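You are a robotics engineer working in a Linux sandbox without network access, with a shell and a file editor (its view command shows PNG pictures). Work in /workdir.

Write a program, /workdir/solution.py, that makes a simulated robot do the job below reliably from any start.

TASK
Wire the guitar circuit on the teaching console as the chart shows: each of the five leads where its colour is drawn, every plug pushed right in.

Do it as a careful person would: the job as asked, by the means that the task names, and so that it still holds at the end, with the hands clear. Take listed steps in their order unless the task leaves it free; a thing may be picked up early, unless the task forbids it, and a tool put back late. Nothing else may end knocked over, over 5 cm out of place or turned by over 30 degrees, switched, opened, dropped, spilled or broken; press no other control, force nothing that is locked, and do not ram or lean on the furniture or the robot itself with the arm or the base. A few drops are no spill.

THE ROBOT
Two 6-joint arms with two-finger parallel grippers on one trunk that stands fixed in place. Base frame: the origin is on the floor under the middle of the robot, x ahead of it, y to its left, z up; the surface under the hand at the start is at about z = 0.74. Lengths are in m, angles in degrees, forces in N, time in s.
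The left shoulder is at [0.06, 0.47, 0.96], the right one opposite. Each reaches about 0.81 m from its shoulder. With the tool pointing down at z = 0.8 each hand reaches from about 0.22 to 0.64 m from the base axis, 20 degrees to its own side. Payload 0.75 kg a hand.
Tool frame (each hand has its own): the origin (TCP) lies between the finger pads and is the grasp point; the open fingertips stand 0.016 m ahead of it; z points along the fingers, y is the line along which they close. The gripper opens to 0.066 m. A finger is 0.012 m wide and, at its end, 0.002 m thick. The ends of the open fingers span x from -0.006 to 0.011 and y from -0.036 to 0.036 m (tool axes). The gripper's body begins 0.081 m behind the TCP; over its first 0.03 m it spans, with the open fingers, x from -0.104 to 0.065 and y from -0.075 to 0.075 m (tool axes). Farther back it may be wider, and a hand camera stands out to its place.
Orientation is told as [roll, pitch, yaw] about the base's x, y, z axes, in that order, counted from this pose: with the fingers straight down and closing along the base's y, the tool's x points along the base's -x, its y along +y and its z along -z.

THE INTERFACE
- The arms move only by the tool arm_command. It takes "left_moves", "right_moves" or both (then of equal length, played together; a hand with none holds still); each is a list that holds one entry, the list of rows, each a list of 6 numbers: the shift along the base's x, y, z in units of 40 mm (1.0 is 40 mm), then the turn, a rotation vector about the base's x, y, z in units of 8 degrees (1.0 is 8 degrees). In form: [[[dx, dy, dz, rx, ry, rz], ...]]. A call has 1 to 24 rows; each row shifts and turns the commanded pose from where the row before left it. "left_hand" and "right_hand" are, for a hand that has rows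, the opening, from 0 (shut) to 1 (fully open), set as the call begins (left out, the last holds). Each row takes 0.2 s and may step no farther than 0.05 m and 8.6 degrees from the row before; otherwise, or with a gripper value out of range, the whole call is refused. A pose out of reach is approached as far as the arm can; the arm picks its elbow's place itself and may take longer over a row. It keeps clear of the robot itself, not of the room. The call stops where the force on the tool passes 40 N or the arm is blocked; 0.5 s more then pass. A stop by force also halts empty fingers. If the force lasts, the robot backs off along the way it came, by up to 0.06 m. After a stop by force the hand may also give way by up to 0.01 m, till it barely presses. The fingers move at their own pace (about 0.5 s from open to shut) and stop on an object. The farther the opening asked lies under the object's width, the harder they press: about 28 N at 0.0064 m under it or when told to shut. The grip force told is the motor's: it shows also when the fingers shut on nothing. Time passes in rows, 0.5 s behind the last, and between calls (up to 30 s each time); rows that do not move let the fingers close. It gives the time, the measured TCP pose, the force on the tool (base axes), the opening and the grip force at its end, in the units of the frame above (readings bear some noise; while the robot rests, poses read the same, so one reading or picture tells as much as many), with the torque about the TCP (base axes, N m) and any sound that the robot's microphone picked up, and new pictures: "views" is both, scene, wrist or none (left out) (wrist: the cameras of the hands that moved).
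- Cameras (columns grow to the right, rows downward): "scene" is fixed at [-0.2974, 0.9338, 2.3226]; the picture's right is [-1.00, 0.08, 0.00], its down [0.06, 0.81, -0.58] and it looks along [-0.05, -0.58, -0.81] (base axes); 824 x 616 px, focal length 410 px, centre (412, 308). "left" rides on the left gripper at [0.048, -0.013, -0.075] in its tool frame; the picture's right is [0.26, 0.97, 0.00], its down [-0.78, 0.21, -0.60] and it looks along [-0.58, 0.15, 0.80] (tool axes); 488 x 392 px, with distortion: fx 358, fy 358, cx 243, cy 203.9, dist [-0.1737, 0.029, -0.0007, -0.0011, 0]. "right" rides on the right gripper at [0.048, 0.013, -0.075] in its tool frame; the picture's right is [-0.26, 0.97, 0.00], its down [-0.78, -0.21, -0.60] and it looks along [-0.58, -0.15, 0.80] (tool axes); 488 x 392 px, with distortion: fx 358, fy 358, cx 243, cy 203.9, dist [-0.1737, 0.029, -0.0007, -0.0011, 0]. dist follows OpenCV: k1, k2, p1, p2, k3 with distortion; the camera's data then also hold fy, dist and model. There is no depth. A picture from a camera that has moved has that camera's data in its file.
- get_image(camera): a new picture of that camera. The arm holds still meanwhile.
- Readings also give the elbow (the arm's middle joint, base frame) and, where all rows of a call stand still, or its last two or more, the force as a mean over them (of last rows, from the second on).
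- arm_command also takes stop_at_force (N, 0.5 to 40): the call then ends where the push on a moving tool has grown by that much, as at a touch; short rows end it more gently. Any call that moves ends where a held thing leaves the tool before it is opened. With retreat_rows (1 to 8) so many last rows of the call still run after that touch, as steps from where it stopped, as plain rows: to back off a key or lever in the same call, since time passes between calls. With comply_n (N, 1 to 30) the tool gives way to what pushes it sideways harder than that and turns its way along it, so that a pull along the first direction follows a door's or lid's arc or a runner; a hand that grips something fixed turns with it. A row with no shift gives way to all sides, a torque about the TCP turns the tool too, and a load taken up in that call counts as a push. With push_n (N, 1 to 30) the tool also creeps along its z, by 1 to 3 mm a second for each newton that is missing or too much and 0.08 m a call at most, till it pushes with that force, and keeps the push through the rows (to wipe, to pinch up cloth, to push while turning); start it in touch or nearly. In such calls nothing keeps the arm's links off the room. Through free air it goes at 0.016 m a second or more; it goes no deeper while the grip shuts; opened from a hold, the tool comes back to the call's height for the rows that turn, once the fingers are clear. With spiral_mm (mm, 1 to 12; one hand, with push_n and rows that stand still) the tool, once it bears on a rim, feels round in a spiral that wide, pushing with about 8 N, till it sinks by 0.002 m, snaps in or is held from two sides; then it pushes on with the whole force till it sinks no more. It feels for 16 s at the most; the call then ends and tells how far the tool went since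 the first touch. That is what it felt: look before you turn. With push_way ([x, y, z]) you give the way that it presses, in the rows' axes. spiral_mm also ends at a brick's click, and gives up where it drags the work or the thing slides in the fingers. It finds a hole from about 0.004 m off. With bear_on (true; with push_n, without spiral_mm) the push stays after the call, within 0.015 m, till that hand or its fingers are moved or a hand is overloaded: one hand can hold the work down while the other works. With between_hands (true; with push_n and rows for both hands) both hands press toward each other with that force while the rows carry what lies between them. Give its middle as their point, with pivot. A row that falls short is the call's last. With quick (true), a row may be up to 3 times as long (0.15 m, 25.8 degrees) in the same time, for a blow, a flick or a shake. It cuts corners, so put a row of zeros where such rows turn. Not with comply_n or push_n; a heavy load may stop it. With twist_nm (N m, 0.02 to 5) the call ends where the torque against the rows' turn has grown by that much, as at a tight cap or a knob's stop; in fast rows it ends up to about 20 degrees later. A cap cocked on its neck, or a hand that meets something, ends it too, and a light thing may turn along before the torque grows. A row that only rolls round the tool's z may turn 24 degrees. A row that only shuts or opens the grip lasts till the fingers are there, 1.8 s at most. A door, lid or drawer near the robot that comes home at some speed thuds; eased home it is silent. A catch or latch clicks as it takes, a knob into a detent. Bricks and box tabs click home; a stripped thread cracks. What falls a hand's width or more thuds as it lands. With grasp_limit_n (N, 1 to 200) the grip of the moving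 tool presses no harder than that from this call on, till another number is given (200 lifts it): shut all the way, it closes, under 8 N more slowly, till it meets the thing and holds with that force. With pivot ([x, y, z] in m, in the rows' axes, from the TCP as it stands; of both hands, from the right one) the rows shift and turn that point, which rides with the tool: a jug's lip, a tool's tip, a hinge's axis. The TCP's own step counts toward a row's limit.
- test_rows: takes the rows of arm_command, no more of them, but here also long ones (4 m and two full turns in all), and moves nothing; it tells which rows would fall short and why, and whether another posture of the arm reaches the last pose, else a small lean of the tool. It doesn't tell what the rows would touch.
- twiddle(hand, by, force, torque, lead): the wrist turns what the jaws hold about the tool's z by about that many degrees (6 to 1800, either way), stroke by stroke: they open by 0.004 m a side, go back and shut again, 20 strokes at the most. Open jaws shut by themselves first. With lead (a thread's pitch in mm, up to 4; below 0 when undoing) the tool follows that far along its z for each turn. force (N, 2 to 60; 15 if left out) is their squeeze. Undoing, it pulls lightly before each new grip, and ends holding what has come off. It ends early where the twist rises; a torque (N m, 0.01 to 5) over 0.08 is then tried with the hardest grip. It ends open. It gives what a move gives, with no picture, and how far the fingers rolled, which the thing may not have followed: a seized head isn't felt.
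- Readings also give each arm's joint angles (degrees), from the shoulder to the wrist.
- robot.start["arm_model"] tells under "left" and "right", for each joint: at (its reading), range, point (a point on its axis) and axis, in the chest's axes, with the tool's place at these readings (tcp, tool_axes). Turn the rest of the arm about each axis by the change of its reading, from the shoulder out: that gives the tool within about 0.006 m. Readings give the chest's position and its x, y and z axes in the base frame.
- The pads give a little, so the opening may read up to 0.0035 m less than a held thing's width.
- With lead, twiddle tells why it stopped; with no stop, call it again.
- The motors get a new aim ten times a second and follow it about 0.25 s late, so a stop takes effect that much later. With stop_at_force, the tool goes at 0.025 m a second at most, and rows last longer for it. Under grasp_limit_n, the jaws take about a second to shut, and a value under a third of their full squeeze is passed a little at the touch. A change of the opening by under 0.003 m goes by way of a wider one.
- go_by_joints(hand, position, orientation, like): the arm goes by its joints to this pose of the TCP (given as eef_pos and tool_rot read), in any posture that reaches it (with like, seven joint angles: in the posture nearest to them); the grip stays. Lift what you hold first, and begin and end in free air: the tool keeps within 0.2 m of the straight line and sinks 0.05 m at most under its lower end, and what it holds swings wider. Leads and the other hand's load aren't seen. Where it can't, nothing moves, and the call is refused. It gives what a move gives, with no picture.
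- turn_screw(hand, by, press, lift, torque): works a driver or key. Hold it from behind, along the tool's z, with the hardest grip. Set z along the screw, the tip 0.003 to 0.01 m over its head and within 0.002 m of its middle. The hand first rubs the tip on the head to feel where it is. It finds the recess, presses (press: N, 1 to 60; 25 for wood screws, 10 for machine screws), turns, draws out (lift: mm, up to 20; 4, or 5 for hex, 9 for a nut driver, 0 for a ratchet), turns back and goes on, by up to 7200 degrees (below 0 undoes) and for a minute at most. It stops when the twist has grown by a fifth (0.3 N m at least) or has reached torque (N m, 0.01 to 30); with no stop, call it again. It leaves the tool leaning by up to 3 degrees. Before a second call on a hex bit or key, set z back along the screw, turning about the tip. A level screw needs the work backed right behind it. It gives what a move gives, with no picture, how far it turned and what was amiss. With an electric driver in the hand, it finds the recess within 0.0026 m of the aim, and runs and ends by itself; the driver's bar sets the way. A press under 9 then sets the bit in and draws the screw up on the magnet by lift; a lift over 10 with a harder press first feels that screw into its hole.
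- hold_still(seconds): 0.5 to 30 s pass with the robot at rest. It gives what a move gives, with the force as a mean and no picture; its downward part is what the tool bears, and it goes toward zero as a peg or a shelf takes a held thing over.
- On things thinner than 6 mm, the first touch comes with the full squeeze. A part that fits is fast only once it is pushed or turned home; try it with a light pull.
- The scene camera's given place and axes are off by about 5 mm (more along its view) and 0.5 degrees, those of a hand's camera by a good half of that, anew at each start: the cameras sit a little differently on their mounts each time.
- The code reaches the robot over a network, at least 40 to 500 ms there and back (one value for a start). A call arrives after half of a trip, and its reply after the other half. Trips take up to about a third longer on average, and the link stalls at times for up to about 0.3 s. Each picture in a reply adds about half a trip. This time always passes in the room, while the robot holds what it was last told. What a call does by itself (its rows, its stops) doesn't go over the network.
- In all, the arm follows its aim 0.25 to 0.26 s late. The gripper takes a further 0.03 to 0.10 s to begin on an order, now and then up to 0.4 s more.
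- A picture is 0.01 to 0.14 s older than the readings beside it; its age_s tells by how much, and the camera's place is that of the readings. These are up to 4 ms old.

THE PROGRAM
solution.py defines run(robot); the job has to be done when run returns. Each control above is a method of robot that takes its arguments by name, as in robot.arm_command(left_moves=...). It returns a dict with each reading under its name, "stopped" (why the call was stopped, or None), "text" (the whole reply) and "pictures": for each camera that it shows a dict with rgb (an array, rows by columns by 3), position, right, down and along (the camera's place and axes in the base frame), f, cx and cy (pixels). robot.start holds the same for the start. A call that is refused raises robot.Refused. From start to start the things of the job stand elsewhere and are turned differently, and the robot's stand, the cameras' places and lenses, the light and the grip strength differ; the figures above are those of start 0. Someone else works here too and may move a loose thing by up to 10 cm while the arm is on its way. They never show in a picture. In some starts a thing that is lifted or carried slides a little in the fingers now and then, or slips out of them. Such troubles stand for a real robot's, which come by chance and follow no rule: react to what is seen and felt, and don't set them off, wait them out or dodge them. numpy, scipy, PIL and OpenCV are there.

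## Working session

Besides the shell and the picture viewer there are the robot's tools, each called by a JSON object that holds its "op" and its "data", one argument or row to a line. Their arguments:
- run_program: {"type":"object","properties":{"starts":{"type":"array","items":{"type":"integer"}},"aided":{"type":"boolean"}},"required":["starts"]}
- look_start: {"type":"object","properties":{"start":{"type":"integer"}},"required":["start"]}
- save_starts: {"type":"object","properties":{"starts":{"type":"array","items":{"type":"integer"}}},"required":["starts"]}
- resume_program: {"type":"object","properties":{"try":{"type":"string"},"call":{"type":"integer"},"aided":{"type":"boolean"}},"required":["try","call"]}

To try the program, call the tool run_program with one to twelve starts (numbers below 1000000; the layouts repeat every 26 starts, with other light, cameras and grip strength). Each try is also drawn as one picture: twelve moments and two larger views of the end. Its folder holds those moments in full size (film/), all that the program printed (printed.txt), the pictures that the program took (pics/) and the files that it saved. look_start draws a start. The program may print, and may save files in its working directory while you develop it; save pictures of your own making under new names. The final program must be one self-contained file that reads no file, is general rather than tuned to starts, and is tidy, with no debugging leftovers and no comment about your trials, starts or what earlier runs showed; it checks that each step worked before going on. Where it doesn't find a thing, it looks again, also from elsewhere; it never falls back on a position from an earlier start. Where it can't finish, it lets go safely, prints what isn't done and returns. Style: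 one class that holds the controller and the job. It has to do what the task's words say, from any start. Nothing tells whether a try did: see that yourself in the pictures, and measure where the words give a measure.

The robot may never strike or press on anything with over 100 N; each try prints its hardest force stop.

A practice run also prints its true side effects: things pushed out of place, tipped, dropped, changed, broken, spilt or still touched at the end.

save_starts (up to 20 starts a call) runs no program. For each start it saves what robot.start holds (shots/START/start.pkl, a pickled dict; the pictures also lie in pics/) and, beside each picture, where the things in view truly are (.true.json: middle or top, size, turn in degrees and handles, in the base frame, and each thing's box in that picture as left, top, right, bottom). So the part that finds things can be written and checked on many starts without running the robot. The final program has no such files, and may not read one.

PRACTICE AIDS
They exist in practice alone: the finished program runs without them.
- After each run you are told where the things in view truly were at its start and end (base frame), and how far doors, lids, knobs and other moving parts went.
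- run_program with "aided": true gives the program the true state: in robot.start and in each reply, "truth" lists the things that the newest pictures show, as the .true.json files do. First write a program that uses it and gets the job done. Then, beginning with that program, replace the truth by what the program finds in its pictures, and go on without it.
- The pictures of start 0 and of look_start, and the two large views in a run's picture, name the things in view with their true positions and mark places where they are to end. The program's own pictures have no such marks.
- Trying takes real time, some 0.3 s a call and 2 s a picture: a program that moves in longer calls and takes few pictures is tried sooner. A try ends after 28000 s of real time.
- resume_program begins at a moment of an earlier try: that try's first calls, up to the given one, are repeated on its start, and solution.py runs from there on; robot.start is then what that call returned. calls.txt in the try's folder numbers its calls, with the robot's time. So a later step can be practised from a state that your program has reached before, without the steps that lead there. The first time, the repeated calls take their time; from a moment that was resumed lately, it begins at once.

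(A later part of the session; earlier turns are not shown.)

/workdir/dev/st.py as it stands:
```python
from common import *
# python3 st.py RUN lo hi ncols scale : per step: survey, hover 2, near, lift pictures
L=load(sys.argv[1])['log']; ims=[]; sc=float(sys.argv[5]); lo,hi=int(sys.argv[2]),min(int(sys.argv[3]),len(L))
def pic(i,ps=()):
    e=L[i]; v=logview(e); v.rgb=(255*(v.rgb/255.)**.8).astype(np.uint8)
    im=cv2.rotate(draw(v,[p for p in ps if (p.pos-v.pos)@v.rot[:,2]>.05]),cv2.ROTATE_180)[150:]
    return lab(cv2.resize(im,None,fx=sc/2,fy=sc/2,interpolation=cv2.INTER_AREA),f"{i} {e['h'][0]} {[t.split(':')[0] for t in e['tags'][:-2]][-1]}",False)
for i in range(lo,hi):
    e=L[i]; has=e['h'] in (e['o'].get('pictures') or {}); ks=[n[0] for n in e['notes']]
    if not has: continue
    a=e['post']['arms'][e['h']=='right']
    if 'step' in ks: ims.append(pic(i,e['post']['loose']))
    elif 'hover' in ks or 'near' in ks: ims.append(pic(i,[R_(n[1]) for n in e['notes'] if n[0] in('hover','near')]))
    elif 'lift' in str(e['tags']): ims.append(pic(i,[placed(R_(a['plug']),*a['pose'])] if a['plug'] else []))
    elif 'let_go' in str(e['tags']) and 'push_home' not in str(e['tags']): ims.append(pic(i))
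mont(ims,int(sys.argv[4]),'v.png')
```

```bash
cd /workdir; sed -n 1,280p src/n_job.py
```

```text
    def grip(self, arm, opening):
        """Set the fingers' opening with the arm at rest."""
        for _ in range(3):
            with suppress(Failed):
                return self.command(arm, [arm.aim], **{f"{arm.name}_hand": min(opening / FULL_OPENING, 1)})
        raise Failed(f"the {arm.name} fingers are blocked")

    def travel(self, arm, pos, rot, **options):
        """Take the raised hand to a pose, or as near as it reaches, with the other hand out of its way."""
        for other in self.arms:
            if other is not arm and not other.parked:
                self.park(other)
        arm.parked = False
        stretch = self.stretch(arm, pos, rot)
        self.move(arm, pos - max(length(stretch) - 0.58, 0) * unit(stretch * [1, 1, 0]), rot, pace=0.04, **options)

    def park(self, arm):
        back = turn(-self.belief[3] * EZ)
        self.move(arm, back @ (PARKING * [1, arm.side, 1] - self.belief[:3]), back @ tool_axes(0, 10 * DEG),
                  pace=0.04)
        arm.parked = True

    def bring_tip(self, arm, tip, rot, **options):
        """Move the held plug so that it has these axes and its tip is at this place."""
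        tool_rot = rot @ arm.plug.rot.T
        self.move(arm, tip - tool_rot @ tip_of(arm.plug), tool_rot, **options)

    # ------------------------------------------------------------ looking

    def look_from(self, arm, x, y, z, heading, lean):
        """Take a picture from a lookout."""
        self.travel(arm, np.array([x, arm.side * y, z]), tool_axes(arm.side * heading * DEG, lean * DEG),
                    opening=FULL_OPENING, look=True)
        self.calibrate(arm)

    def find_face(self, arm):
        """Align the hand with the console, seeking that afresh if it is not where it is believed."""
        return (arm.located and self.align(arm)) or (self.locate(arm) and self.align(arm))

    def survey(self, arm, lookout):
        """Look over bench and sockets, and bring the lists of plugs up to date."""
        self.look_from(arm, *lookout)
        if self.find_face(arm):
            for socket, plug in self.sockets_seen(arm, self.chart).items():
                if bool(plug) != (socket in self.seated) or (plug and sticking_out(plug) > 0.004):
                    self.seated[socket] = plug or self.seated[socket]
                    self.doubtful.add(socket)
        elif not arm.located:
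            return
        view = self.view(arm)
        missing = Counter(2 * list(TINTS)) - Counter(plug.colour for plug in self.seated.values())
        # A plug that was seen earlier counts for more than a faint sighting, and less than a clear one.
        older = [changed(plug, score=1.3) for plug in self.loose if not in_plain_sight(view, plug)]
        self.loose = []
        for plug in distinct(loose_plugs(view, missing) + older):
            if missing[plug.colour] > 0 and not any(same_sighting(plug, false) for false in self.refuted):
                missing[plug.colour] -= 1
                self.loose.append(plug)
        self.bench, arm.informed = view, True

    def sockets_seen(self, arm, sockets):
        """For those of the sockets that the newest picture shows, the plug in each, or None."""
        view = self.view(arm)
        view.hidden = view.fingers
        seen = {socket: plug_in_socket(view, self.chart[socket], socket) for socket in sockets
                if in_plain_sight(view, socketed_plug(None, socket))}
        for socket, plug in seen.items(): note("socket", socket, plug and float(sticking_out(plug) * 1e3))
        return seen

    def is_home(self, arm, socket, tolerance):
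        """Whether the newest, close picture shows the socket's plug right in; notes what it shows."""
        self.align(arm)
        seen = self.sockets_seen(arm, [socket])
        if socket not in seen:
            return False
        if seen[socket] and sticking_out(seen[socket]) > tolerance:
            self.seated[socket] = seen[socket]
            return False
        if not seen[socket]:
            del self.seated[socket]
        self.doubtful.discard(socket)
        return socket in self.seated

    def get_bearings(self):
        """Find the console with both hands, and read the chart."""
        self.find_face(self.arms[0])
        for lookout, arm in product([OVERVIEW] + BENCH_LOOKOUTS, self.arms):
            if lookout is OVERVIEW or not arm.located:
                self.survey(arm, lookout)
        if not all(arm.located for arm in self.arms):
            raise Failed("the console cannot be found")
        for lookout, arm in product(CHART_LOOKOUTS, self.arms[::-1]):
            self.look_from(arm, *lookout)
            self.chart = read_chart(self.view(arm)) or {}
            if self.chart:
                return
        raise Failed("the chart cannot be read")

    def search(self):
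        """Look from more and more places for a plug that can be taken, and at last for a cable to pull."""
        for pull, lookout, arm in product((False, True), BENCH_LOOKOUTS, sorted(self.arms, key=lambda arm: arm.parked)):
            self.survey(arm, lookout)
            if self.doubtful or self.plan():
                return True
            for socket, plug in product(self.chart.keys() - self.seated.keys(), self.seated.values()):
                if pull and plug.colour == self.chart[socket]:
                    step = self.best_pull(plug, seated=True)
                    if step.cost < np.inf:
                        self.take(changed(step, socket=socket, roll=None))
                        return True
        return False

    # ------------------------------------------------------------ planning

    def stretch(self, arm, pos, rot):
        """The way from the shoulder to the wrist at a pose."""
        wrist = self.belief[:3] + turn(self.belief[3] * EZ) @ (pos - 0.2 * rot[:, 2])
        return wrist - arm.model.points[1]

    def strain(self, arm, pos, rot):
        """The cost of working at a pose: it grows as the arm stretches or the wrist straightens."""
        stretch = length(self.stretch(arm, pos, rot))
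        if stretch > 0.59 or rot[1, 1] < np.cos(115 * DEG):
            return np.inf
        q, reached = self.joints_for(arm, pos, rot, WORK_POSTURE)
        bend = q[4] * np.cos(q[3]) / DEG
        if not reached or bend < 6 or np.abs(q[:, None] - arm.model.limits).min() < 6 * DEG:
            return np.inf
        return (max(stretch - 0.52, 0) / 0.055) ** 3 + (max(22 - bend, 0) / 12) ** 2

    def crowding(self, plug, grasp, landing):
        """The cost of what the hand comes near as it lands over a plug and slides to its grasp."""
        slide = [changed(grasp, along=along) for along in set(np.linspace(landing.along, grasp.along, 4))]
        points = np.vstack([hand_points(0, *landing_pose(plug, landing))]
                           + [hand_points(grasp.opening, *grasp_pose(plug, each)) for each in slide])
        if meets_console(points):
            return np.inf
        fixed = [gap_to_plug(points, other, TAIL_X - 0.012) for other in self.seated.values()
                 if length(other.pos - plug.pos) > 0.005]
        free = [gap_to_plug(points, other) for other in self.loose if other is not plug]
        return 4 * ramp(np.array(fixed), 0.012, 0.005).sum() + 1.5 * ramp(np.array(free), 0.01, 0.003).sum()

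    def best_grasp(self, arm, plug, grasps):
        """Of these grasps the best for this hand to take a lying plug with, as a step with its cost.

        A way that was tried before for this lead costs more each time, so that others get their turn.
        """
        best = Record(cost=np.inf)
        for cost, grasp in grasps:
            cost += RETRY_COST * self.tries[plug.colour][arm.name, grasp.kind]
            if cost < best.cost:
                cost += self.strain(arm, *grasp_pose(plug, grasp))
            if cost < best.cost:
                best = cheapest([best, Record(cost=cost + self.crowding(plug, grasp, grasp), grasp=grasp)])
        return changed(best, arm=arm, plug=plug)

    def best_pull(self, plug, seated=False):
        """The best way to pull a lead's loose end elsewhere by its cable, given either of its plugs."""
        view, best = self.bench, Record(cost=np.inf)
        for stretch, behind in cable_stretches(view, plug, seated):
            around = grid((-0.006, 0, 0.006), np.linspace(-0.012, 0.012, 7), 0) @ stretch.rot.T + stretch.pos
            clutter = 6 * sample(view.maps["besides", plug.colour], project(view, around)).mean()
            grasps = [(cost + clutter, grasp) for cost, grasp in shifting_grasps(behind)]
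            best = cheapest([best] + [self.best_grasp(arm, stretch, grasps) for arm in self.arms])
        return best

    def best_relay(self, plug):
        """The best way to lay a plug elsewhere first; it costs more each time that this has not helped."""
        step = cheapest(self.best_grasp(arm, plug, shifting_grasps()) for arm in self.arms)
        if step.cost > 1:
            step = cheapest([step, self.best_pull(plug)])
        return changed(step, cost=step.cost + RELAY_COST * (1 + 0.4 * self.tries[plug.colour]["relays"]), roll=None)

    def best_roll(self, arm, socket, lean):
        """The best grasp with this hand and lean for plugging into a socket, with its cost."""
        choices, plug = [], socketed_plug(None, socket)
        for roll in -arm.side * np.arange(0, 36, 7) * DEG:
            grasp = grasp_with(lean, roll=roll)
            pos, rot = grasp_pose(plug, grasp)
            cost = max(self.strain(arm, pos + shift, rot) for shift in (0, [-0.085, 0, CARRY_Z - SOCKET_Z]))
            cost += 0.3 * abs(roll) + 0.5 * (LEANS[0] - lean) + self.crowding(plug, grasp, grasp)
            choices.append(Record(cost=cost, arm=arm, grasp=grasp))
        return cheapest(choices)

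    def best_hand(self, socket):
        return cheapest(self.best_roll(arm, socket, lean) for arm, lean in product(self.arms, LEANS))

    def best_step(self, plug, socket):
        """Which hand takes a plug how: into this socket or, if that is too hard, back to the bench."""
        steps = []
        for arm, lean in product(self.arms, LEANS):
            put = self.best_roll(arm, socket, lean)
            take = self.best_grasp(arm, plug, barrel_grasps(lean) if put.cost < np.inf else [])
            steps.append(changed(take, cost=take.cost + put.cost, roll=put.grasp.roll))
        if cheapest(steps).cost > RELAY_COST:
            steps.append(self.best_relay(plug))
        return changed(cheapest(steps), socket=socket)

    def plan(self):
        """The step to take next; None if no plug that is seen can be taken."""
        steps = {(number, socket): self.best_step(plug, socket) for number, plug in enumerate(self.loose)
                 for socket in self.chart.keys() - self.seated.keys() if self.chart[socket] == plug.colour}
        efforts = {move: step.cost for move, step in steps.items() if step.cost < np.inf}
        return steps.get(best_order(self.loose, list(self.seated.values()), efforts))

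    def free_place(self, arm, socket, behind=0.0):
        """Where to lay the held plug so that it is easy to take on, even if its cable swings it back."""
        taker, held, view = self.best_hand(socket), self.held(arm), self.bench
        hand = relative(Record(pos=np.zeros(3), rot=np.eye(3)), arm.plug.pos, arm.plug.rot)
        swung = grasp_with(taker.grasp.lean, np.clip(0.6 * heading_of(held), -0.5, 0.5))
        places = []
        for heading, x, y in product(np.array([0, -35, 35, -75, 75]) * DEG, (-0.1, -0.125, -0.075, -0.15),
                                     np.arange(-0.24, 0.25, 0.015)):
            place = lying_plug(held.colour, max(x - behind, -0.19), y, heading)
            axis = points_along(place, end=TIP_X + behind)
            around = np.vstack([axis + place.rot @ [0, side, up] for side in (-0.012, 0, 0.012) for up in (0, 0.02)])
            cost = 1.5 * abs(heading) + 3 * length(place.pos - held.pos)
            cost += 6 * sample(view.maps["besides", held.colour], project(view, around), outside=0.2).mean()
            cost += sum(2 * ramp(gap_to_plug(axis, other), 0.035, 0.012) for other in self.loose)
            cost += sum(ramp(abs(y - other.pos[1]), 0.03, 0.01) for other in self.seated.values())
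            if length(turn_between(held.rot, place.rot)) < 120 * DEG:
                places.append((cost, place))
        best = Record(cost=np.inf, place=lying_plug(held.colour, min(held.pos[0], -0.1) - behind / 2, held.pos[1],
                                                    heading_of(held)))
        for cost, place in sorted(places, key=lambda entry: entry[0]):
            if cost < best.cost:
                laying = placed(hand, place.pos, place.rot)
                cost += self.strain(arm, laying.pos, laying.rot)
            if cost < best.cost:
                cost += sum(min(self.strain(taker.arm, *grasp_pose(place, grasp)), 4) / 2
                            for grasp in (swung, changed(swung, skew=0.0)))
                best = cheapest([best, Record(cost=cost, place=place)])
        return best.place

    # ------------------------------------------------------------ picking up

    def examine(self, arm, plug, grasp):
        """Look at a loose plug from both sides; gives it as it lies, and a finder of the cables round it."""
        views = []
        for aside in (0.022 * arm.side, -0.022 * arm.side):
            poses = [grasp_pose(plug, changed(grasp, along=-0.006, aside=aside), up) for up in (0.06, 0.08, 0.1)]
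            pose = next((pose for pose in poses if not meets_console(hand_points(FULL_OPENING, *pose))), poses[-1])
            self.travel(arm, *pose, opening=FULL_OPENING, look=True)
            believed = self.pose(arm)
            self.align(arm)
            views = [placed(relative(view, *believed), *self.pose(arm)) for view in views] + [self.view(arm)]
        seen = (stretch_seen if grasp.behind else closely_seen)(views, plug)
        if seen is None:
            self.refuted.append(plug)
            raise Failed(f"the {plug.colour} plug is not where it seemed to be")
        note("hover", vars(seen))
        return seen, cable_finder(views, seen)

    def pick(self, arm, plug, grasp, in_cable):
        """Take a loose plug and lift it.

        The fingers come down shut and open only just over the plug, so that cables which pass
        there are parted and stay outside the grip.
        """
        landing = cheapest(Record(cost=cost + self.crowding(plug, grasp, landing), grasp=landing)
                           for cost, landing in landings(in_cable, plug, grasp)).grasp
        way = way_out(in_cable, plug)
        note("landing", landing.along * 1e3, landing.aside * 1e3, str(way * 1e3))
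        self.travel(arm, *grasp_pose(plug, landing, max(self.pose(arm)[0][2] - 0.025, 0.05)), opening=0.001)
        self.move(arm, *landing_pose(plug, landing), pace=0.015)
        landing = changed(landing, aside=0.0)
        self.move(arm, *landing_pose(plug, landing), opening=grasp.opening, look=True)
        self.align(arm)
        if not grasp.behind:
            plug = self.follow(arm, plug, landing)
        self.move(arm, *grasp_pose(plug, landing, 0.005), pace=0.01)
        if abs(landing.along - grasp.along) > 0.004:
            self.move(arm, *grasp_pose(plug, landing, 0.001), pace=0.01)
        # A plug that is propped up may sink as the fingers touch what bears it.
        for level in [plug, settled(plug)][:1 + int(plug.pos[2] > PLUG_RADIUS + 0.003)]:
            self.move(arm, *grasp_pose(level, grasp, -np.clip(level.pos[2] - 0.015, 0, 0.003)),
                      opening=grasp.opening, pace=0.008)
            note("grasp", self.pose(arm)[0] - grasp_pose(level, grasp)[0])
            self.grip(arm, 0)
```

```bash
cd /workdir; sed -n 281,530p src/n_job.py
```

```text
            if 0.001 < arm.width < BARREL_WIDTHS[1]:
                arm.plug = squared(relative(level, *self.pose(arm)))
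                return self.lift(arm, way)
            self.grip(arm, grasp.opening + 0.003)
        raise Failed(f"the fingers did not get a clean hold of the {plug.colour} plug")

    def follow(self, arm, plug, landing):
        """The plug as the hand sees it from just above; the hand follows if it has shifted."""
        nearer = refound(self.view(arm), variants(plug, swings=(-8, 0, 8)), 0.009,
                         own_spread(plug.rot, (3, 1, 5), (3, 3, 1)))
        note("near", vars(nearer))
        if nearer.barrel < 0.25 and nearer.sleeve < 0.25 and not landing.along:
            raise Failed(f"the {plug.colour} plug has moved away")
        if nearer.barrel < 0.35:
            return plug
        if length(nearer.pos - plug.pos) > 0.003:
            self.move(arm, *landing_pose(nearer, landing))
        return nearer

    def lift(self, arm, way=np.zeros(3)):
        """Raise the held plug, first drawing it this way from under cables, and from under the sockets."""
        plug, (pos, rot) = self.held(arm), self.pose(arm)
        for share in (1, 0.7, 0.4, 0):
            shift = share * way
            shift[0] = min(shift[0], -0.055 - points_along(plug)[:, 0].max())
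            if self.strain(arm, pos + shift + 0.004 * EZ, rot) < np.inf:
                break
        if length(shift) > 0.003:
            self.move(arm, pos + shift + 0.004 * EZ, rot, pace=0.012)
        self.move(arm, pos + shift + (CARRY_Z - plug.pos[2]) * EZ, rot, look=True, pace=0.015)
        if arm.width < 0.001:
            raise Failed(f"the {plug.colour} plug slipped out")

    def watch_plug(self, arm, reach=0.006):
        """Find how the plug sits between the fingers, align the hand, and tell whether it is free of cables."""
        if arm.width < 0.009:
            raise Failed(f"the {arm.plug.colour} plug slipped out")
        view = self.view(arm)
        view.hidden = np.zeros_like(view.hidden)
        guess = placed(squared(arm.plug), *self.pose(arm))
        trials = variants(guess, range(-12, 13, 3), spins=SPINS if arm.width > 0.0126 else (0,))
        plug = refound(view, trials, reach, own_spread(guess.rot, (2, 4, 0.7), (3, 0.3, 2)))
        arm.plug = relative(plug, *self.pose(arm))
        self.align(arm)
        note("held", vars(arm.plug))
        along, _, up = (PAD - arm.plug.pos) @ arm.plug.rot
        seen = min(plug.barrel, plug.sleeve) > 0.25 and plug.barrel + plug.sleeve > 0.85
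        if not (seen and -0.012 < along < 0.005 and abs(up) < 0.008):
            raise Failed(f"the {plug.colour} plug sits badly between the fingers")
        return snagged(view, plug) < 0.7

    def shed(self, arm):
        """Free the lifted plug of cables that came up with it, by lowering it and drawing it back."""
        for again in (True, True, False):
            if self.watch_plug(arm, 0.009):
                return
            if again:
                print(f"({len(LOG)} shed)", end=" ")
                plug = settled(self.held(arm))
                self.bring_tip(arm, tip_of(plug) + 0.003 * EZ, plug.rot, pace=0.015)
                self.lift(arm, -0.055 * plug.rot[:, 0])
        raise Failed(f"a cable is caught on the {arm.plug.colour} plug")

    def lay_down(self, arm, place):
        self.bring_tip(arm, np.r_[tip_of(place)[:2], CARRY_Z], place.rot, pace=0.02)
        self.bring_tip(arm, tip_of(place) + 0.001 * EZ, place.rot, pace=0.015)
        self.let_go(arm)

    def let_go(self, arm):
        """Open the fingers a little and draw the hand away along them."""
        self.grip(arm, max(0.023, arm.width + 0.004))
        arm.plug = None
        pos, rot = self.pose(arm)
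        self.move(arm, pos - (0.05 if pos[2] > SOCKET_Z else 0.07) * rot[:, 2], rot, look=True, pace=0.015)

    # ------------------------------------------------------------ plugging in

    def approach(self, arm, hole, rot, stations):
        for gap, rise in stations:
            self.bring_tip(arm, hole + [-gap, 0, rise], rot, look=True, pace=0.01)
            if not self.watch_plug(arm):
                raise Failed(f"a cable is caught on the {arm.plug.colour} plug")
            note("tip", tip_of(self.held(arm)) - hole, turn_between(rot, self.held(arm).rot))

    def enter(self, arm, hole, rot):
        """Creep the tip into a hole, steering all the way; tells the force read in free motion, or None."""
        forces, behind = [], 0
        for _ in range(25):
            tip = tip_of(self.held(arm))
            error = (tip - hole) * [0, 1, 1]
            if tip[0] > 0.007:
                return np.median(forces[-5:], axis=0)
            if behind > 0.005 or (tip[0] > -0.0015 and length(error) > 0.003):
                break
            step = np.interp(length(error), [0.0007, 0.002], [0.0015, 0.0006]) if tip[0] < 0.0025 else 0.002
            self.nudge(arm, step * EX - (0.7 if tip[0] < 0.002 else 0.4) * error)
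            behind = max(behind + 0.8 * step - tip_of(self.held(arm))[0] + tip[0], 0) if tip[0] > -0.002 else 0
            forces.append(arm.force)
            note("enter", tip_of(self.held(arm)) - hole, turn_between(rot, self.held(arm).rot), behind * 1e3)
        return None

    def push_home(self, arm, socket, rot, free):
        """Push the held plug in, giving way to side forces, till it goes no farther; then let it go."""
        snapped, still, lead = False, 0, arm.aim - arm.q
        outward = unit((forward(arm.model, arm.q)[0] - arm.model.points[1]) * [1, 1, 0])
        give = (np.diag([0.8, 0.8, 0.6]) - 0.68 * np.outer(outward, outward)) * MM
        for _ in range(50):
            plug = self.held(arm)
            shift = give @ ((arm.force - free) * [0, 1, 1])
            shift[0] = min(shift[0] + 0.002, 0.004) * ramp(length(arm.force), 35, 25)
            with suppress(Failed):
                self.nudge(arm, shift, 0.7 * turn_between(plug.rot, rot))
            snapped = snapped or "snap" in str(self.reply.get("heard"))
            note("push", tip_of(self.held(arm)) - SOCKETS[socket], turn_between(rot, self.held(arm).rot), snapped)
            still = still + 1 if (self.held(arm).pos - plug.pos)[0] < 0.0003 else 0
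            if arm.width < 0.009 or still >= (1 if snapped else 10):
                break
        self.seated[socket] = changed(self.held(arm), pos=socketed_plug(None, socket).pos, rot=rot)
        self.doubtful.add(socket)
        self.command(arm, [arm.q + lead])
        self.let_go(arm)
        if not self.is_home(arm, socket, 0.0015 if snapped else 0.001):
            raise Failed(f"the {self.chart[socket]} plug is not seen right in")

    def plug_in(self, arm, socket, roll):
        hole, rot = SOCKETS[socket], turn(roll * EX)
        self.shed(arm)
        self.bring_tip(arm, np.r_[-0.055, hole[1], CARRY_Z], rot, pace=0.02)
        self.approach(arm, hole, rot, [(0.04, 0.012)])
        for aside in ((0, 0), (0, 0), (0, -1.5), (0, 1.5), (1.5, 0), (-1.5, 0)):
            aim = hole + np.r_[0, aside] * MM
            self.approach(arm, aim, rot, [(0.024, 0.004), (0.015, 0.001), (0.008, 0)])
            free = self.enter(arm, aim, rot)
            if free is not None:
                return self.push_home(arm, socket, rot, free)
            self.nudge(arm, -0.012 * EX)
        raise Failed(f"the {arm.plug.colour} plug does not find its socket")

    def inspect(self, socket):
        """Look closely at the plug in a socket, and push it home if it is not right in."""
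        way = self.best_hand(socket)
        arm, grasp = way.arm, way.grasp
        self.travel(arm, *grasp_pose(self.seated[socket], grasp, 0.05), opening=0.04, look=True)
        if not self.is_home(arm, socket, 0.001) and socket in self.seated:
            plug = changed(self.seated[socket], rot=turn(grasp.roll * EX))
            self.move(arm, *grasp_pose(plug, grasp, 0.015), opening=0.024, look=True, pace=0.015)
            self.align(arm)
            for up in (0.005, 0):
                self.move(arm, *grasp_pose(plug, grasp, up), pace=0.01)
            free = arm.force
            self.grip(arm, 0)
            if not BARREL_WIDTHS[0] < arm.width < 0.016:
                raise Failed(f"the fingers did not get a clean hold of the {plug.colour} plug")
            arm.plug = squared(relative(plug, *self.pose(arm)))
            self.push_home(arm, socket, plug.rot, free)
        self.inspected.add(socket)

    # ------------------------------------------------------------ the job

    def take(self, step, confirmed=False):
        """Carry out a planned step; a plug that is not held by its barrel is laid in a free place."""
        begun(self, step)
        arm, grasp, tries = step.arm, step.grasp, self.tries[step.plug.colour]
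        tries[arm.name, grasp.kind] += 1
        tries["relays"] = tries["relays"] + 1 if step.roll is None else 0
        self.loose = [other for other in self.loose if other is not step.plug]
        for each in self.arms:
            each.informed = False
        plug, in_cable = self.examine(arm, step.plug, grasp)
        if not (confirmed or grasp.behind or length(tip_of(plug) - tip_of(step.plug)) < 0.035):
            step = self.best_step(plug, step.socket)
            if step.cost == np.inf:
                raise Failed(f"the {plug.colour} plug lies out of reach")
            return self.take(step, confirmed=True)
        self.inspected.clear()
        self.refuted.clear()
        self.pick(arm, plug, grasp, in_cable)
        if step.roll is not None and arm.width > BARREL_WIDTHS[0]:
            self.plug_in(arm, step.socket, step.roll)
            tries.clear()
            self.setbacks = 0
        else:
            behind = grasp.behind if step.roll is None else -TAIL_X
            self.lay_down(arm, self.free_place(arm, step.socket, behind))
            for name in SIDE:
                tries[name, TO_PLUG_IN] /= 2

    def recover(self, arm):
        """After a failed step: put down what the hand holds, and raise it."""
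        with suppress(*TROUBLES):
            if arm.plug and arm.width > 0.001 and tip_of(self.held(arm))[0] < 0.005:
                socket = min((socket for socket in self.chart if self.chart[socket] == arm.plug.colour),
                             key=lambda socket: socket in self.seated)
                self.lift(arm)
                self.lay_down(arm, self.free_place(arm, socket))
        try:
            if arm.plug or self.pose(arm)[0][2] < CONSOLE_TOP:
                self.let_go(arm)
        except TROUBLES:
            with suppress(Failed):
                self.send(arm, [[-0.2, 0, 0.5, 0, 0, 0]] * 4, **{f"{arm.name}_hand": 0.4})
            arm.aim, arm.plug = arm.q, None

    def work(self):
        """Do what is needed next; tells whether anything is left that can be done."""
        unchecked = self.doubtful or (len(self.seated) == len(SOCKETS) and self.seated.keys() - self.inspected)
        if unchecked:
            for socket in sorted(unchecked):
                self.inspect(socket)
            return True
        if len(self.seated) == len(SOCKETS):
            return False
        lookout = BENCH_LOOKOUTS[self.setbacks // 2 % len(BENCH_LOOKOUTS)]
        if not any(arm.informed for arm in self.arms):
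            self.survey(min(self.arms, key=lambda arm: arm.parked), lookout)
        step = self.plan()
        for arm in self.arms:
            incomplete = len(self.loose) + len(self.seated) < len(SOCKETS)
            if not arm.informed and (incomplete or (step and step.arm is arm)):
                self.survey(arm, lookout)
                step = self.plan()
        if self.doubtful:
            return True
        if step is None:
            return self.search()
        self.take(step)
        return True

    def wire(self):
        """Do the whole job, and say what is not done."""
        try:
            self.get_bearings()
        except Failed as trouble:
            print(f"Not done: no lead is plugged in, as {trouble}.")
            return
        for _ in range(MOST_STEPS):
            try:
                if not self.work():
                    break
            except TROUBLES as trouble:
                print(f"  {len(LOG)}: {trouble}")
                self.setbacks += 1
                for arm in self.arms:
                    self.recover(arm)
        for arm in self.arms:
            with suppress(Failed):
                self.park(arm)
        for socket, colour in self.chart.items():
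            if socket not in self.seated or socket in self.doubtful:
                print(f"Not done: the {colour} plug is not right in socket {socket + 1} from the left.")
```

View /workdir/dev/v.png

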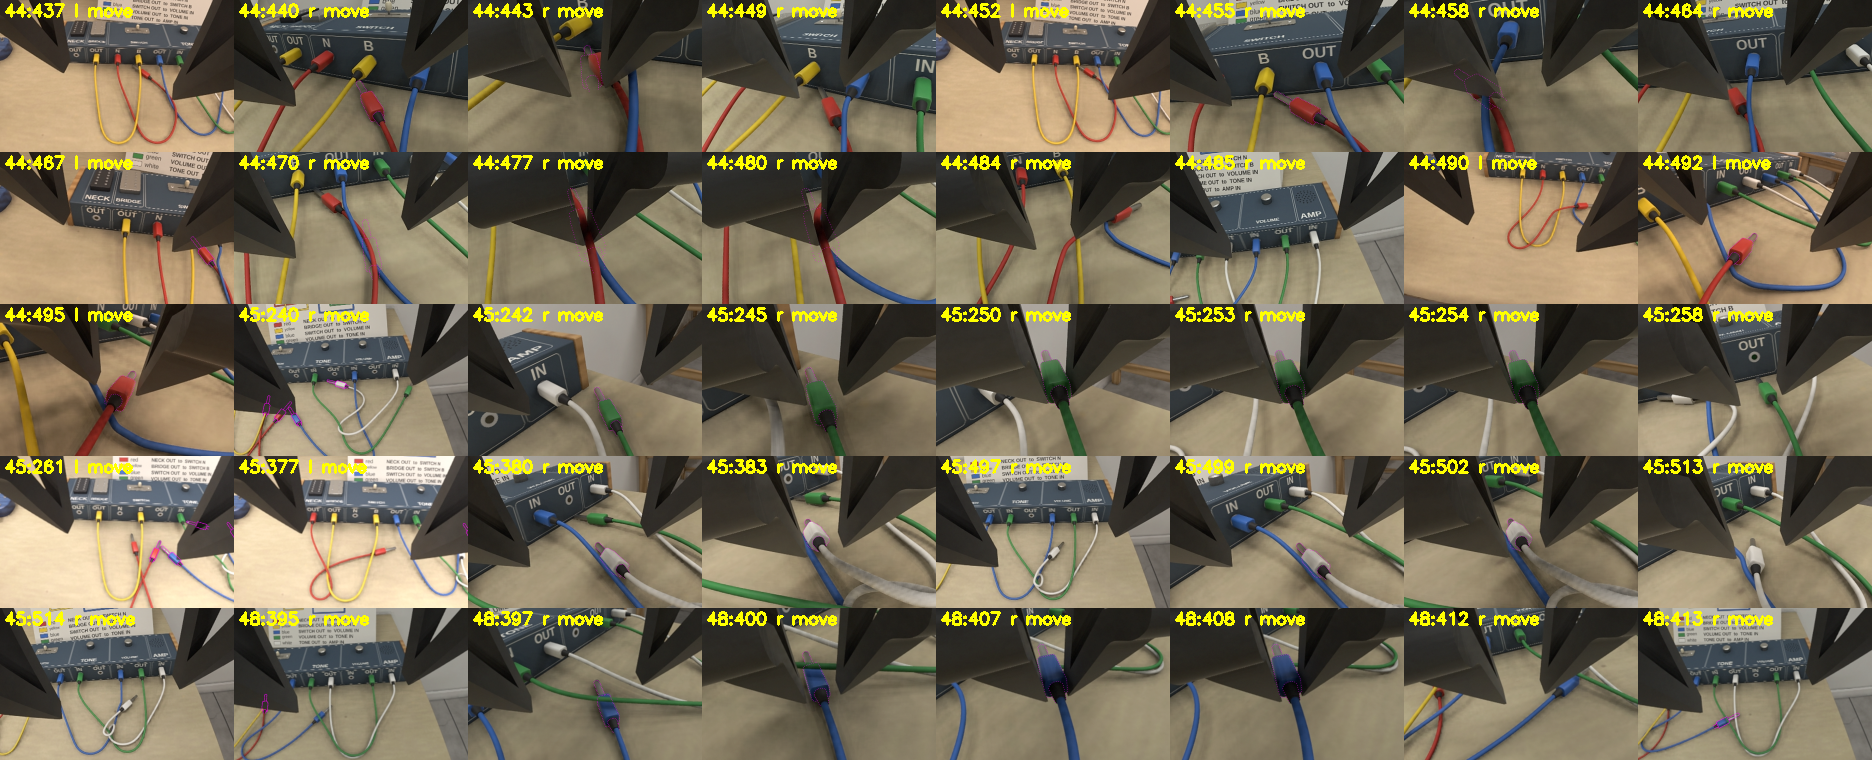

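```bash
cd /workdir/dev; cat lg.py st2.py undef.py ed.py; ls ../runs | tail -30; python3 lg.py 026_start43 "range(490,532)" | cut -c1-260
```

```text
from common import *
import sys
def fmt(n):
    out=[]
    for a in n:
        if isinstance(a,dict):
            out.append(f"{a['colour']} {a['pos']*1e3} r{turn_between(tool_axes(0,30*DEG).T if n[0]=='held' else np.eye(3),a['rot'])/DEG} b{a.get('barrel',0):.2f} s{a.get('sleeve',0):.2f}")
        elif isinstance(a,np.ndarray): out.append(str((a*(1e3 if a is n[1] else 1/DEG)).round(1)))
        elif isinstance(a,float): out.append(f'{a:.1f}')
        else: out.append(str(a))
    return ' '.join(out)
def truth_near(e):
    a=e['post']['arms'][e['h']=='right']; p=np.array(e['o'][e['h']+'_eef_pos'])
    T=[t for t in e['o'].get('truth',[]) if t['name'].endswith(' plug') and length(t['centre']-p)<.04]
    if not T or not a['plug']: return ''
    t=min(T,key=lambda t:length(t['centre']-p)); return f"T{np.array(t['centre'])*1e3} {t['yaw']+90:.0f} {t['tilt']}"
if __name__=='__main__':
    D=load(sys.argv[1]); L=D['log']; idx=eval(sys.argv[2]) if len(sys.argv)>2 else range(len(L))
    for i in idx:
        if i>=len(L): break
        e=L[i]; o=e['o']; h=e['h']
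        print(i,h[0],'/'.join(t.split(':')[0] for t in e['tags'][:-2][-2:]),np.array(o[h+'_force']).round(0),round(o[h+'_width']*1e3,1),o.get('heard') or '',o['stopped'] or '',truth_near(e),'|',' ; '.join(fmt(n) for n in e['notes']))
from common import *
# python3 st2.py "[('RUN',lo,hi)]" ncols scale : like st.py for several runs
ims=[]; sc=float(sys.argv[3])
def pic(i,ps=()):
    e=L[i]; v=logview(e); v.rgb=(255*(v.rgb/255.)**.8).astype(np.uint8)
    im=cv2.rotate(draw(v,[p for p in ps if (p.pos-v.pos)@v.rot[:,2]>.05]),cv2.ROTATE_180)[150:]
    return lab(cv2.resize(im,None,fx=sc/2,fy=sc/2,interpolation=cv2.INTER_AREA),f"{run[9:]}:{i} {e['h'][0]} {[t.split(':')[0] for t in e['tags'][:-2]][-1]}",False)
for run,lo,hi in eval(sys.argv[1]):
  L=load(run)['log']
  for i in range(lo,min(hi,len(L))):
    e=L[i]; has=e['h'] in (e['o'].get('pictures') or {}); ks=[n[0] for n in e['notes']]
    if not has: continue
    a=e['post']['arms'][e['h']=='right']
    if 'step' in ks: ims.append(pic(i,e['post']['loose']))
    elif 'hover' in ks or 'near' in ks: ims.append(pic(i,[R_(n[1]) for n in e['notes'] if n[0] in('hover','near')]))
    elif 'lift' in str(e['tags']): ims.append(pic(i,[placed(R_(a['plug']),*a['pose'])] if a['plug'] else []))
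    elif 'let_go' in str(e['tags']) and 'push_home' not in str(e['tags']): ims.append(pic(i))
mont(ims,int(sys.argv[2]),'v.png')
import ast,builtins,sys
src=open('/workdir/solution.py').read(); t=ast.parse(src)
defs={n.id for n in ast.walk(t) if isinstance(n,ast.Name) and isinstance(n.ctx,ast.Store)}|{n.name for n in ast.walk(t) if isinstance(n,(ast.FunctionDef,ast.ClassDef,ast.ExceptHandler))}|{a.arg for a in ast.walk(t) if isinstance(a,ast.arg)}|{(a.asname or a.name) for n in ast.walk(t) if isinstance(n,(ast.Import,ast.ImportFrom)) for a in n.names}|set(dir(builtins))
used={n.id for n in ast.walk(t) if isinstance(n,ast.Name) and isinstance(n.ctx,ast.Load)}
print('undefined',used-defs)
top={x.id for n in t.body if isinstance(n,ast.Assign) for g in n.targets for x in ast.walk(g) if isinstance(x,ast.Name)}|{n.name for n in t.body if isinstance(n,ast.FunctionDef)}|{(a.asname or a.name) for n in t.body if isinstance(n,(ast.Import,ast.ImportFrom)) for a in n.names}
print('unused',top-used)
cls=[n for n in t.body if isinstance(n,ast.ClassDef) and n.name=='Wiring'][0]
meth={n.name for n in cls.body if isinstance(n,ast.FunctionDef)}
at=[n for n in ast.walk(cls) if isinstance(n,ast.Attribute) and isinstance(n.value,ast.Name) and n.value.id=='self']
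print('attr undefined',{n.attr for n in at if isinstance(n.ctx,ast.Load)}-meth-{n.attr for n in at if isinstance(n.ctx,ast.Store)},'meth unused',meth-{n.attr for n in at})
def sub(f,a,b):
    f='/workdir/'+f; s=open(f).read(); assert s.count(a)==1,(f,a,s.count(a)); open(f,'w').write(s.replace(a,b))
def between(f,a,b,new):
    f='/workdir/'+f; s=open(f).read(); i=s.index(a); k=s.index(b,i) if b else len(s); open(f,'w').write(s[:i]+new+s[k:])
024_start15
024_start2
024_start21
024_start3
024_start4
024_start5
025_start10
025_start11
025_start12
025_start13
025_start14
025_start16
025_start3
025_start5
025_start6
025_start7
025_start8
025_start9
026_start43
026_start44
026_start45
026_start46
026_start47
026_start48
026_start49
026_start50
026_start51
026_start52
026_start53
026_start54
490 l let_go/move [ 8. -7. -3.] 22.9    | socket 2 0.3
491 l travel/move [ 6. -4. -2.] 40.0    | socket 0 0.1
492 l travel/move [-4.  5.  1.] 40.0    | socket 1 -0.1
493 l travel/move [-7.  6.  1.] 40.0    | socket 2 0.7
494 l travel/move [-6.  9.  1.] 40.0    | socket 3 5.1
495 l inspect/move [-6.  7.  2.] 24.0    | 
496 l inspect/move [-6.  8.  2.] 24.0    | 
497 l inspect/move [-8.  8.  1.] 24.0    | 
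498 l inspect/grip [-9.  8.  4.] 12.1   T[531.  72. 772.] 0 91 | 
499 l push_home/nudge [-11.  10.   2.] 12.1   T[531.  72. 772.] 0 91 | push [24.9 -0.6 -0.1] [0.1 0.  0.1] False
500 l push_home/nudge [-16.  14.   5.] 12.0   T[531.  72. 772.] 1 91 | push [25.1 -0.8 -0.4] [0.1 0.3 0.1] False
501 l push_home/nudge [-14.  10.   4.] 11.9   T[531.  72. 772.] 0 91 | push [25.4 -0.7 -0.6] [ 0.3  0.5 -0.3] False
502 l push_home/nudge [-13.   7.   3.] 11.9   T[532.  72. 772.] 0 91 | push [25.5 -0.7 -0.7] [ 0.2  0.6 -0.2] False
503 l push_home/nudge [-14.   7.   2.] 11.9   T[533.  72. 772.] 0 91 | push [26.6 -0.6 -0.1] [ 0.2  0.2 -0.2] False
504 l push_home/nudge [-15.   9.   4.] 11.9   T[535.  72. 772.] 0 91 | push [29.2 -0.8 -0.2] [ 0.1  0.1 -0.1] False
505 l push_home/nudge [-21.  14.   3.] 11.9   T[536.  72. 772.] 0 91 | push [29.8 -0.5 -0.3] [ 0.1  0.3 -0.1] False
506 l push_home/nudge [-19.   6.   5.] 11.9   T[536.  72. 772.] 0 91 | push [30.  -0.3 -0.3] [-0.1  0.3  0.2] False
507 l push_home/nudge [-24.  11.   4.] 11.9   T[536.  72. 772.] 0 91 | push [30.  -0.3 -0.3] [-0.1  0.3  0.2] False
508 l push_home/nudge [-26.  14.   5.] 11.9   T[536.  72. 772.] 0 91 | push [30.  -0.4 -0.3] [0.  0.3 0.1] False
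509 l push_home/nudge [-18.   0.  10.] 11.9   T[536.  72. 772.] 1 91 | push [30.4 -0.9 -0.6] [-0.1  0.1 -0.2] False
510 l push_home/nudge [-23.   9.   2.] 11.8   T[536.  72. 772.] 0 91 | push [30.2 -0.8 -0.5] [ 0.1  0.1 -0.2] False
511 l push_home/nudge [-27.  13.  -1.] 11.8   T[536.  72. 772.] 0 90 | push [30.4 -0.7 -0.2] [ 0.2  0.4 -0.2] False
512 l push_home/nudge [-28.  14.   0.] 11.8   T[536.  72. 772.] 0 90 | push [30.5 -0.6 -0.3] [ 0.2  0.5 -0.2] False
513 l push_home/nudge [-21.  -0.   5.] 11.8   T[536.  72. 772.] 0 90 | push [30.7 -0.5 -0.4] [0.  0.4 0.1] False
514 l push_home/nudge [-26.   8.   2.] 11.7   T[536.  72. 772.] 1 90 | push [30.8 -0.2 -0.1] [-0.1  0.1  0.6] False
515 l push_home/nudge [-32.  16.   3.] 11.8   T[536.  72. 772.] 1 90 | push [30.9 -0.7 -0. ] [ 0.2  0.  -0.1] False
516 l push_home/nudge [-20.  -1.   8.] 11.8   T[536.  72. 772.] 1 91 | push [31.5 -0.7 -0.2] [ 0.   0.  -0.2] False
517 l push_home/nudge [-26.  10.   0.] 11.8   T[536.  72. 772.] 0 91 | push [31.3 -0.8 -0.2] [ 0.2  0.  -0.4] False
518 l push_home/nudge [-28.  11.  -2.] 11.8   T[536.  72. 772.] 0 90 | push [31.3 -0.5 -0.1] [ 0.2  0.1 -0.3] False
519 l push_home/nudge [-26.   6.   0.] 11.7   T[536.  72. 772.] 0 90 | push [31.5 -0.1 -0. ] [-0.1  0.1  0.2] False
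520 l push_home/nudge [-34.  16.   2.] 11.7   T[536.  72. 772.] 0 90 | push [31.5 -0.2 -0. ] [-0.1  0.   0.2] False
521 l push_home/nudge [-25.   4.   4.] 11.7   T[536.  72. 772.] 0 90 | push [31.6 -0.2 -0. ] [-0.1  0.   0.2] False
522 l push_home/nudge [-29.   9.   3.] 11.7   T[536.  72. 772.] 0 90 | push [31.6 -0.3 -0. ] [-0.1  0.   0.2] False
523 l push_home/nudge [-31.   8.   2.] 11.8   T[536.  72. 772.] 0 90 | push [31.7 -0.6 -0. ] [ 0.2  0.  -0.2] False
524 l push_home/nudge [-32.  10.   3.] 11.8   T[536.  72. 772.] 0 90 | push [31.8 -0.6 -0. ] [ 0.2  0.  -0.3] False
525 l push_home/nudge [-29.   6.   3.] 11.8   T[536.  72. 772.] 0 90 | push [31.9 -0.4 -0.1] [ 0.2  0.  -0.2] False
526 l push_home/nudge [-33.  11.   3.] 11.8   T[536.  72. 772.] 0 90 | push [32.  -0.4 -0.1] [ 0.1  0.  -0.2] False
527 l inspect/push_home [-2. -2.  5.] 11.8   T[536.  72. 772.] 0 90 | 
528 l let_go/grip [ 2. -2.  1.] 22.8    | 
529 l let_go/move [ 6. -8. -3.] 22.8    | socket 3 0.1
530 l travel/move [ 7. -8. -3.] 40.1    | socket 4 -0.2
531 l park/move [ 5. -4.  2.] 40.1    | 
```

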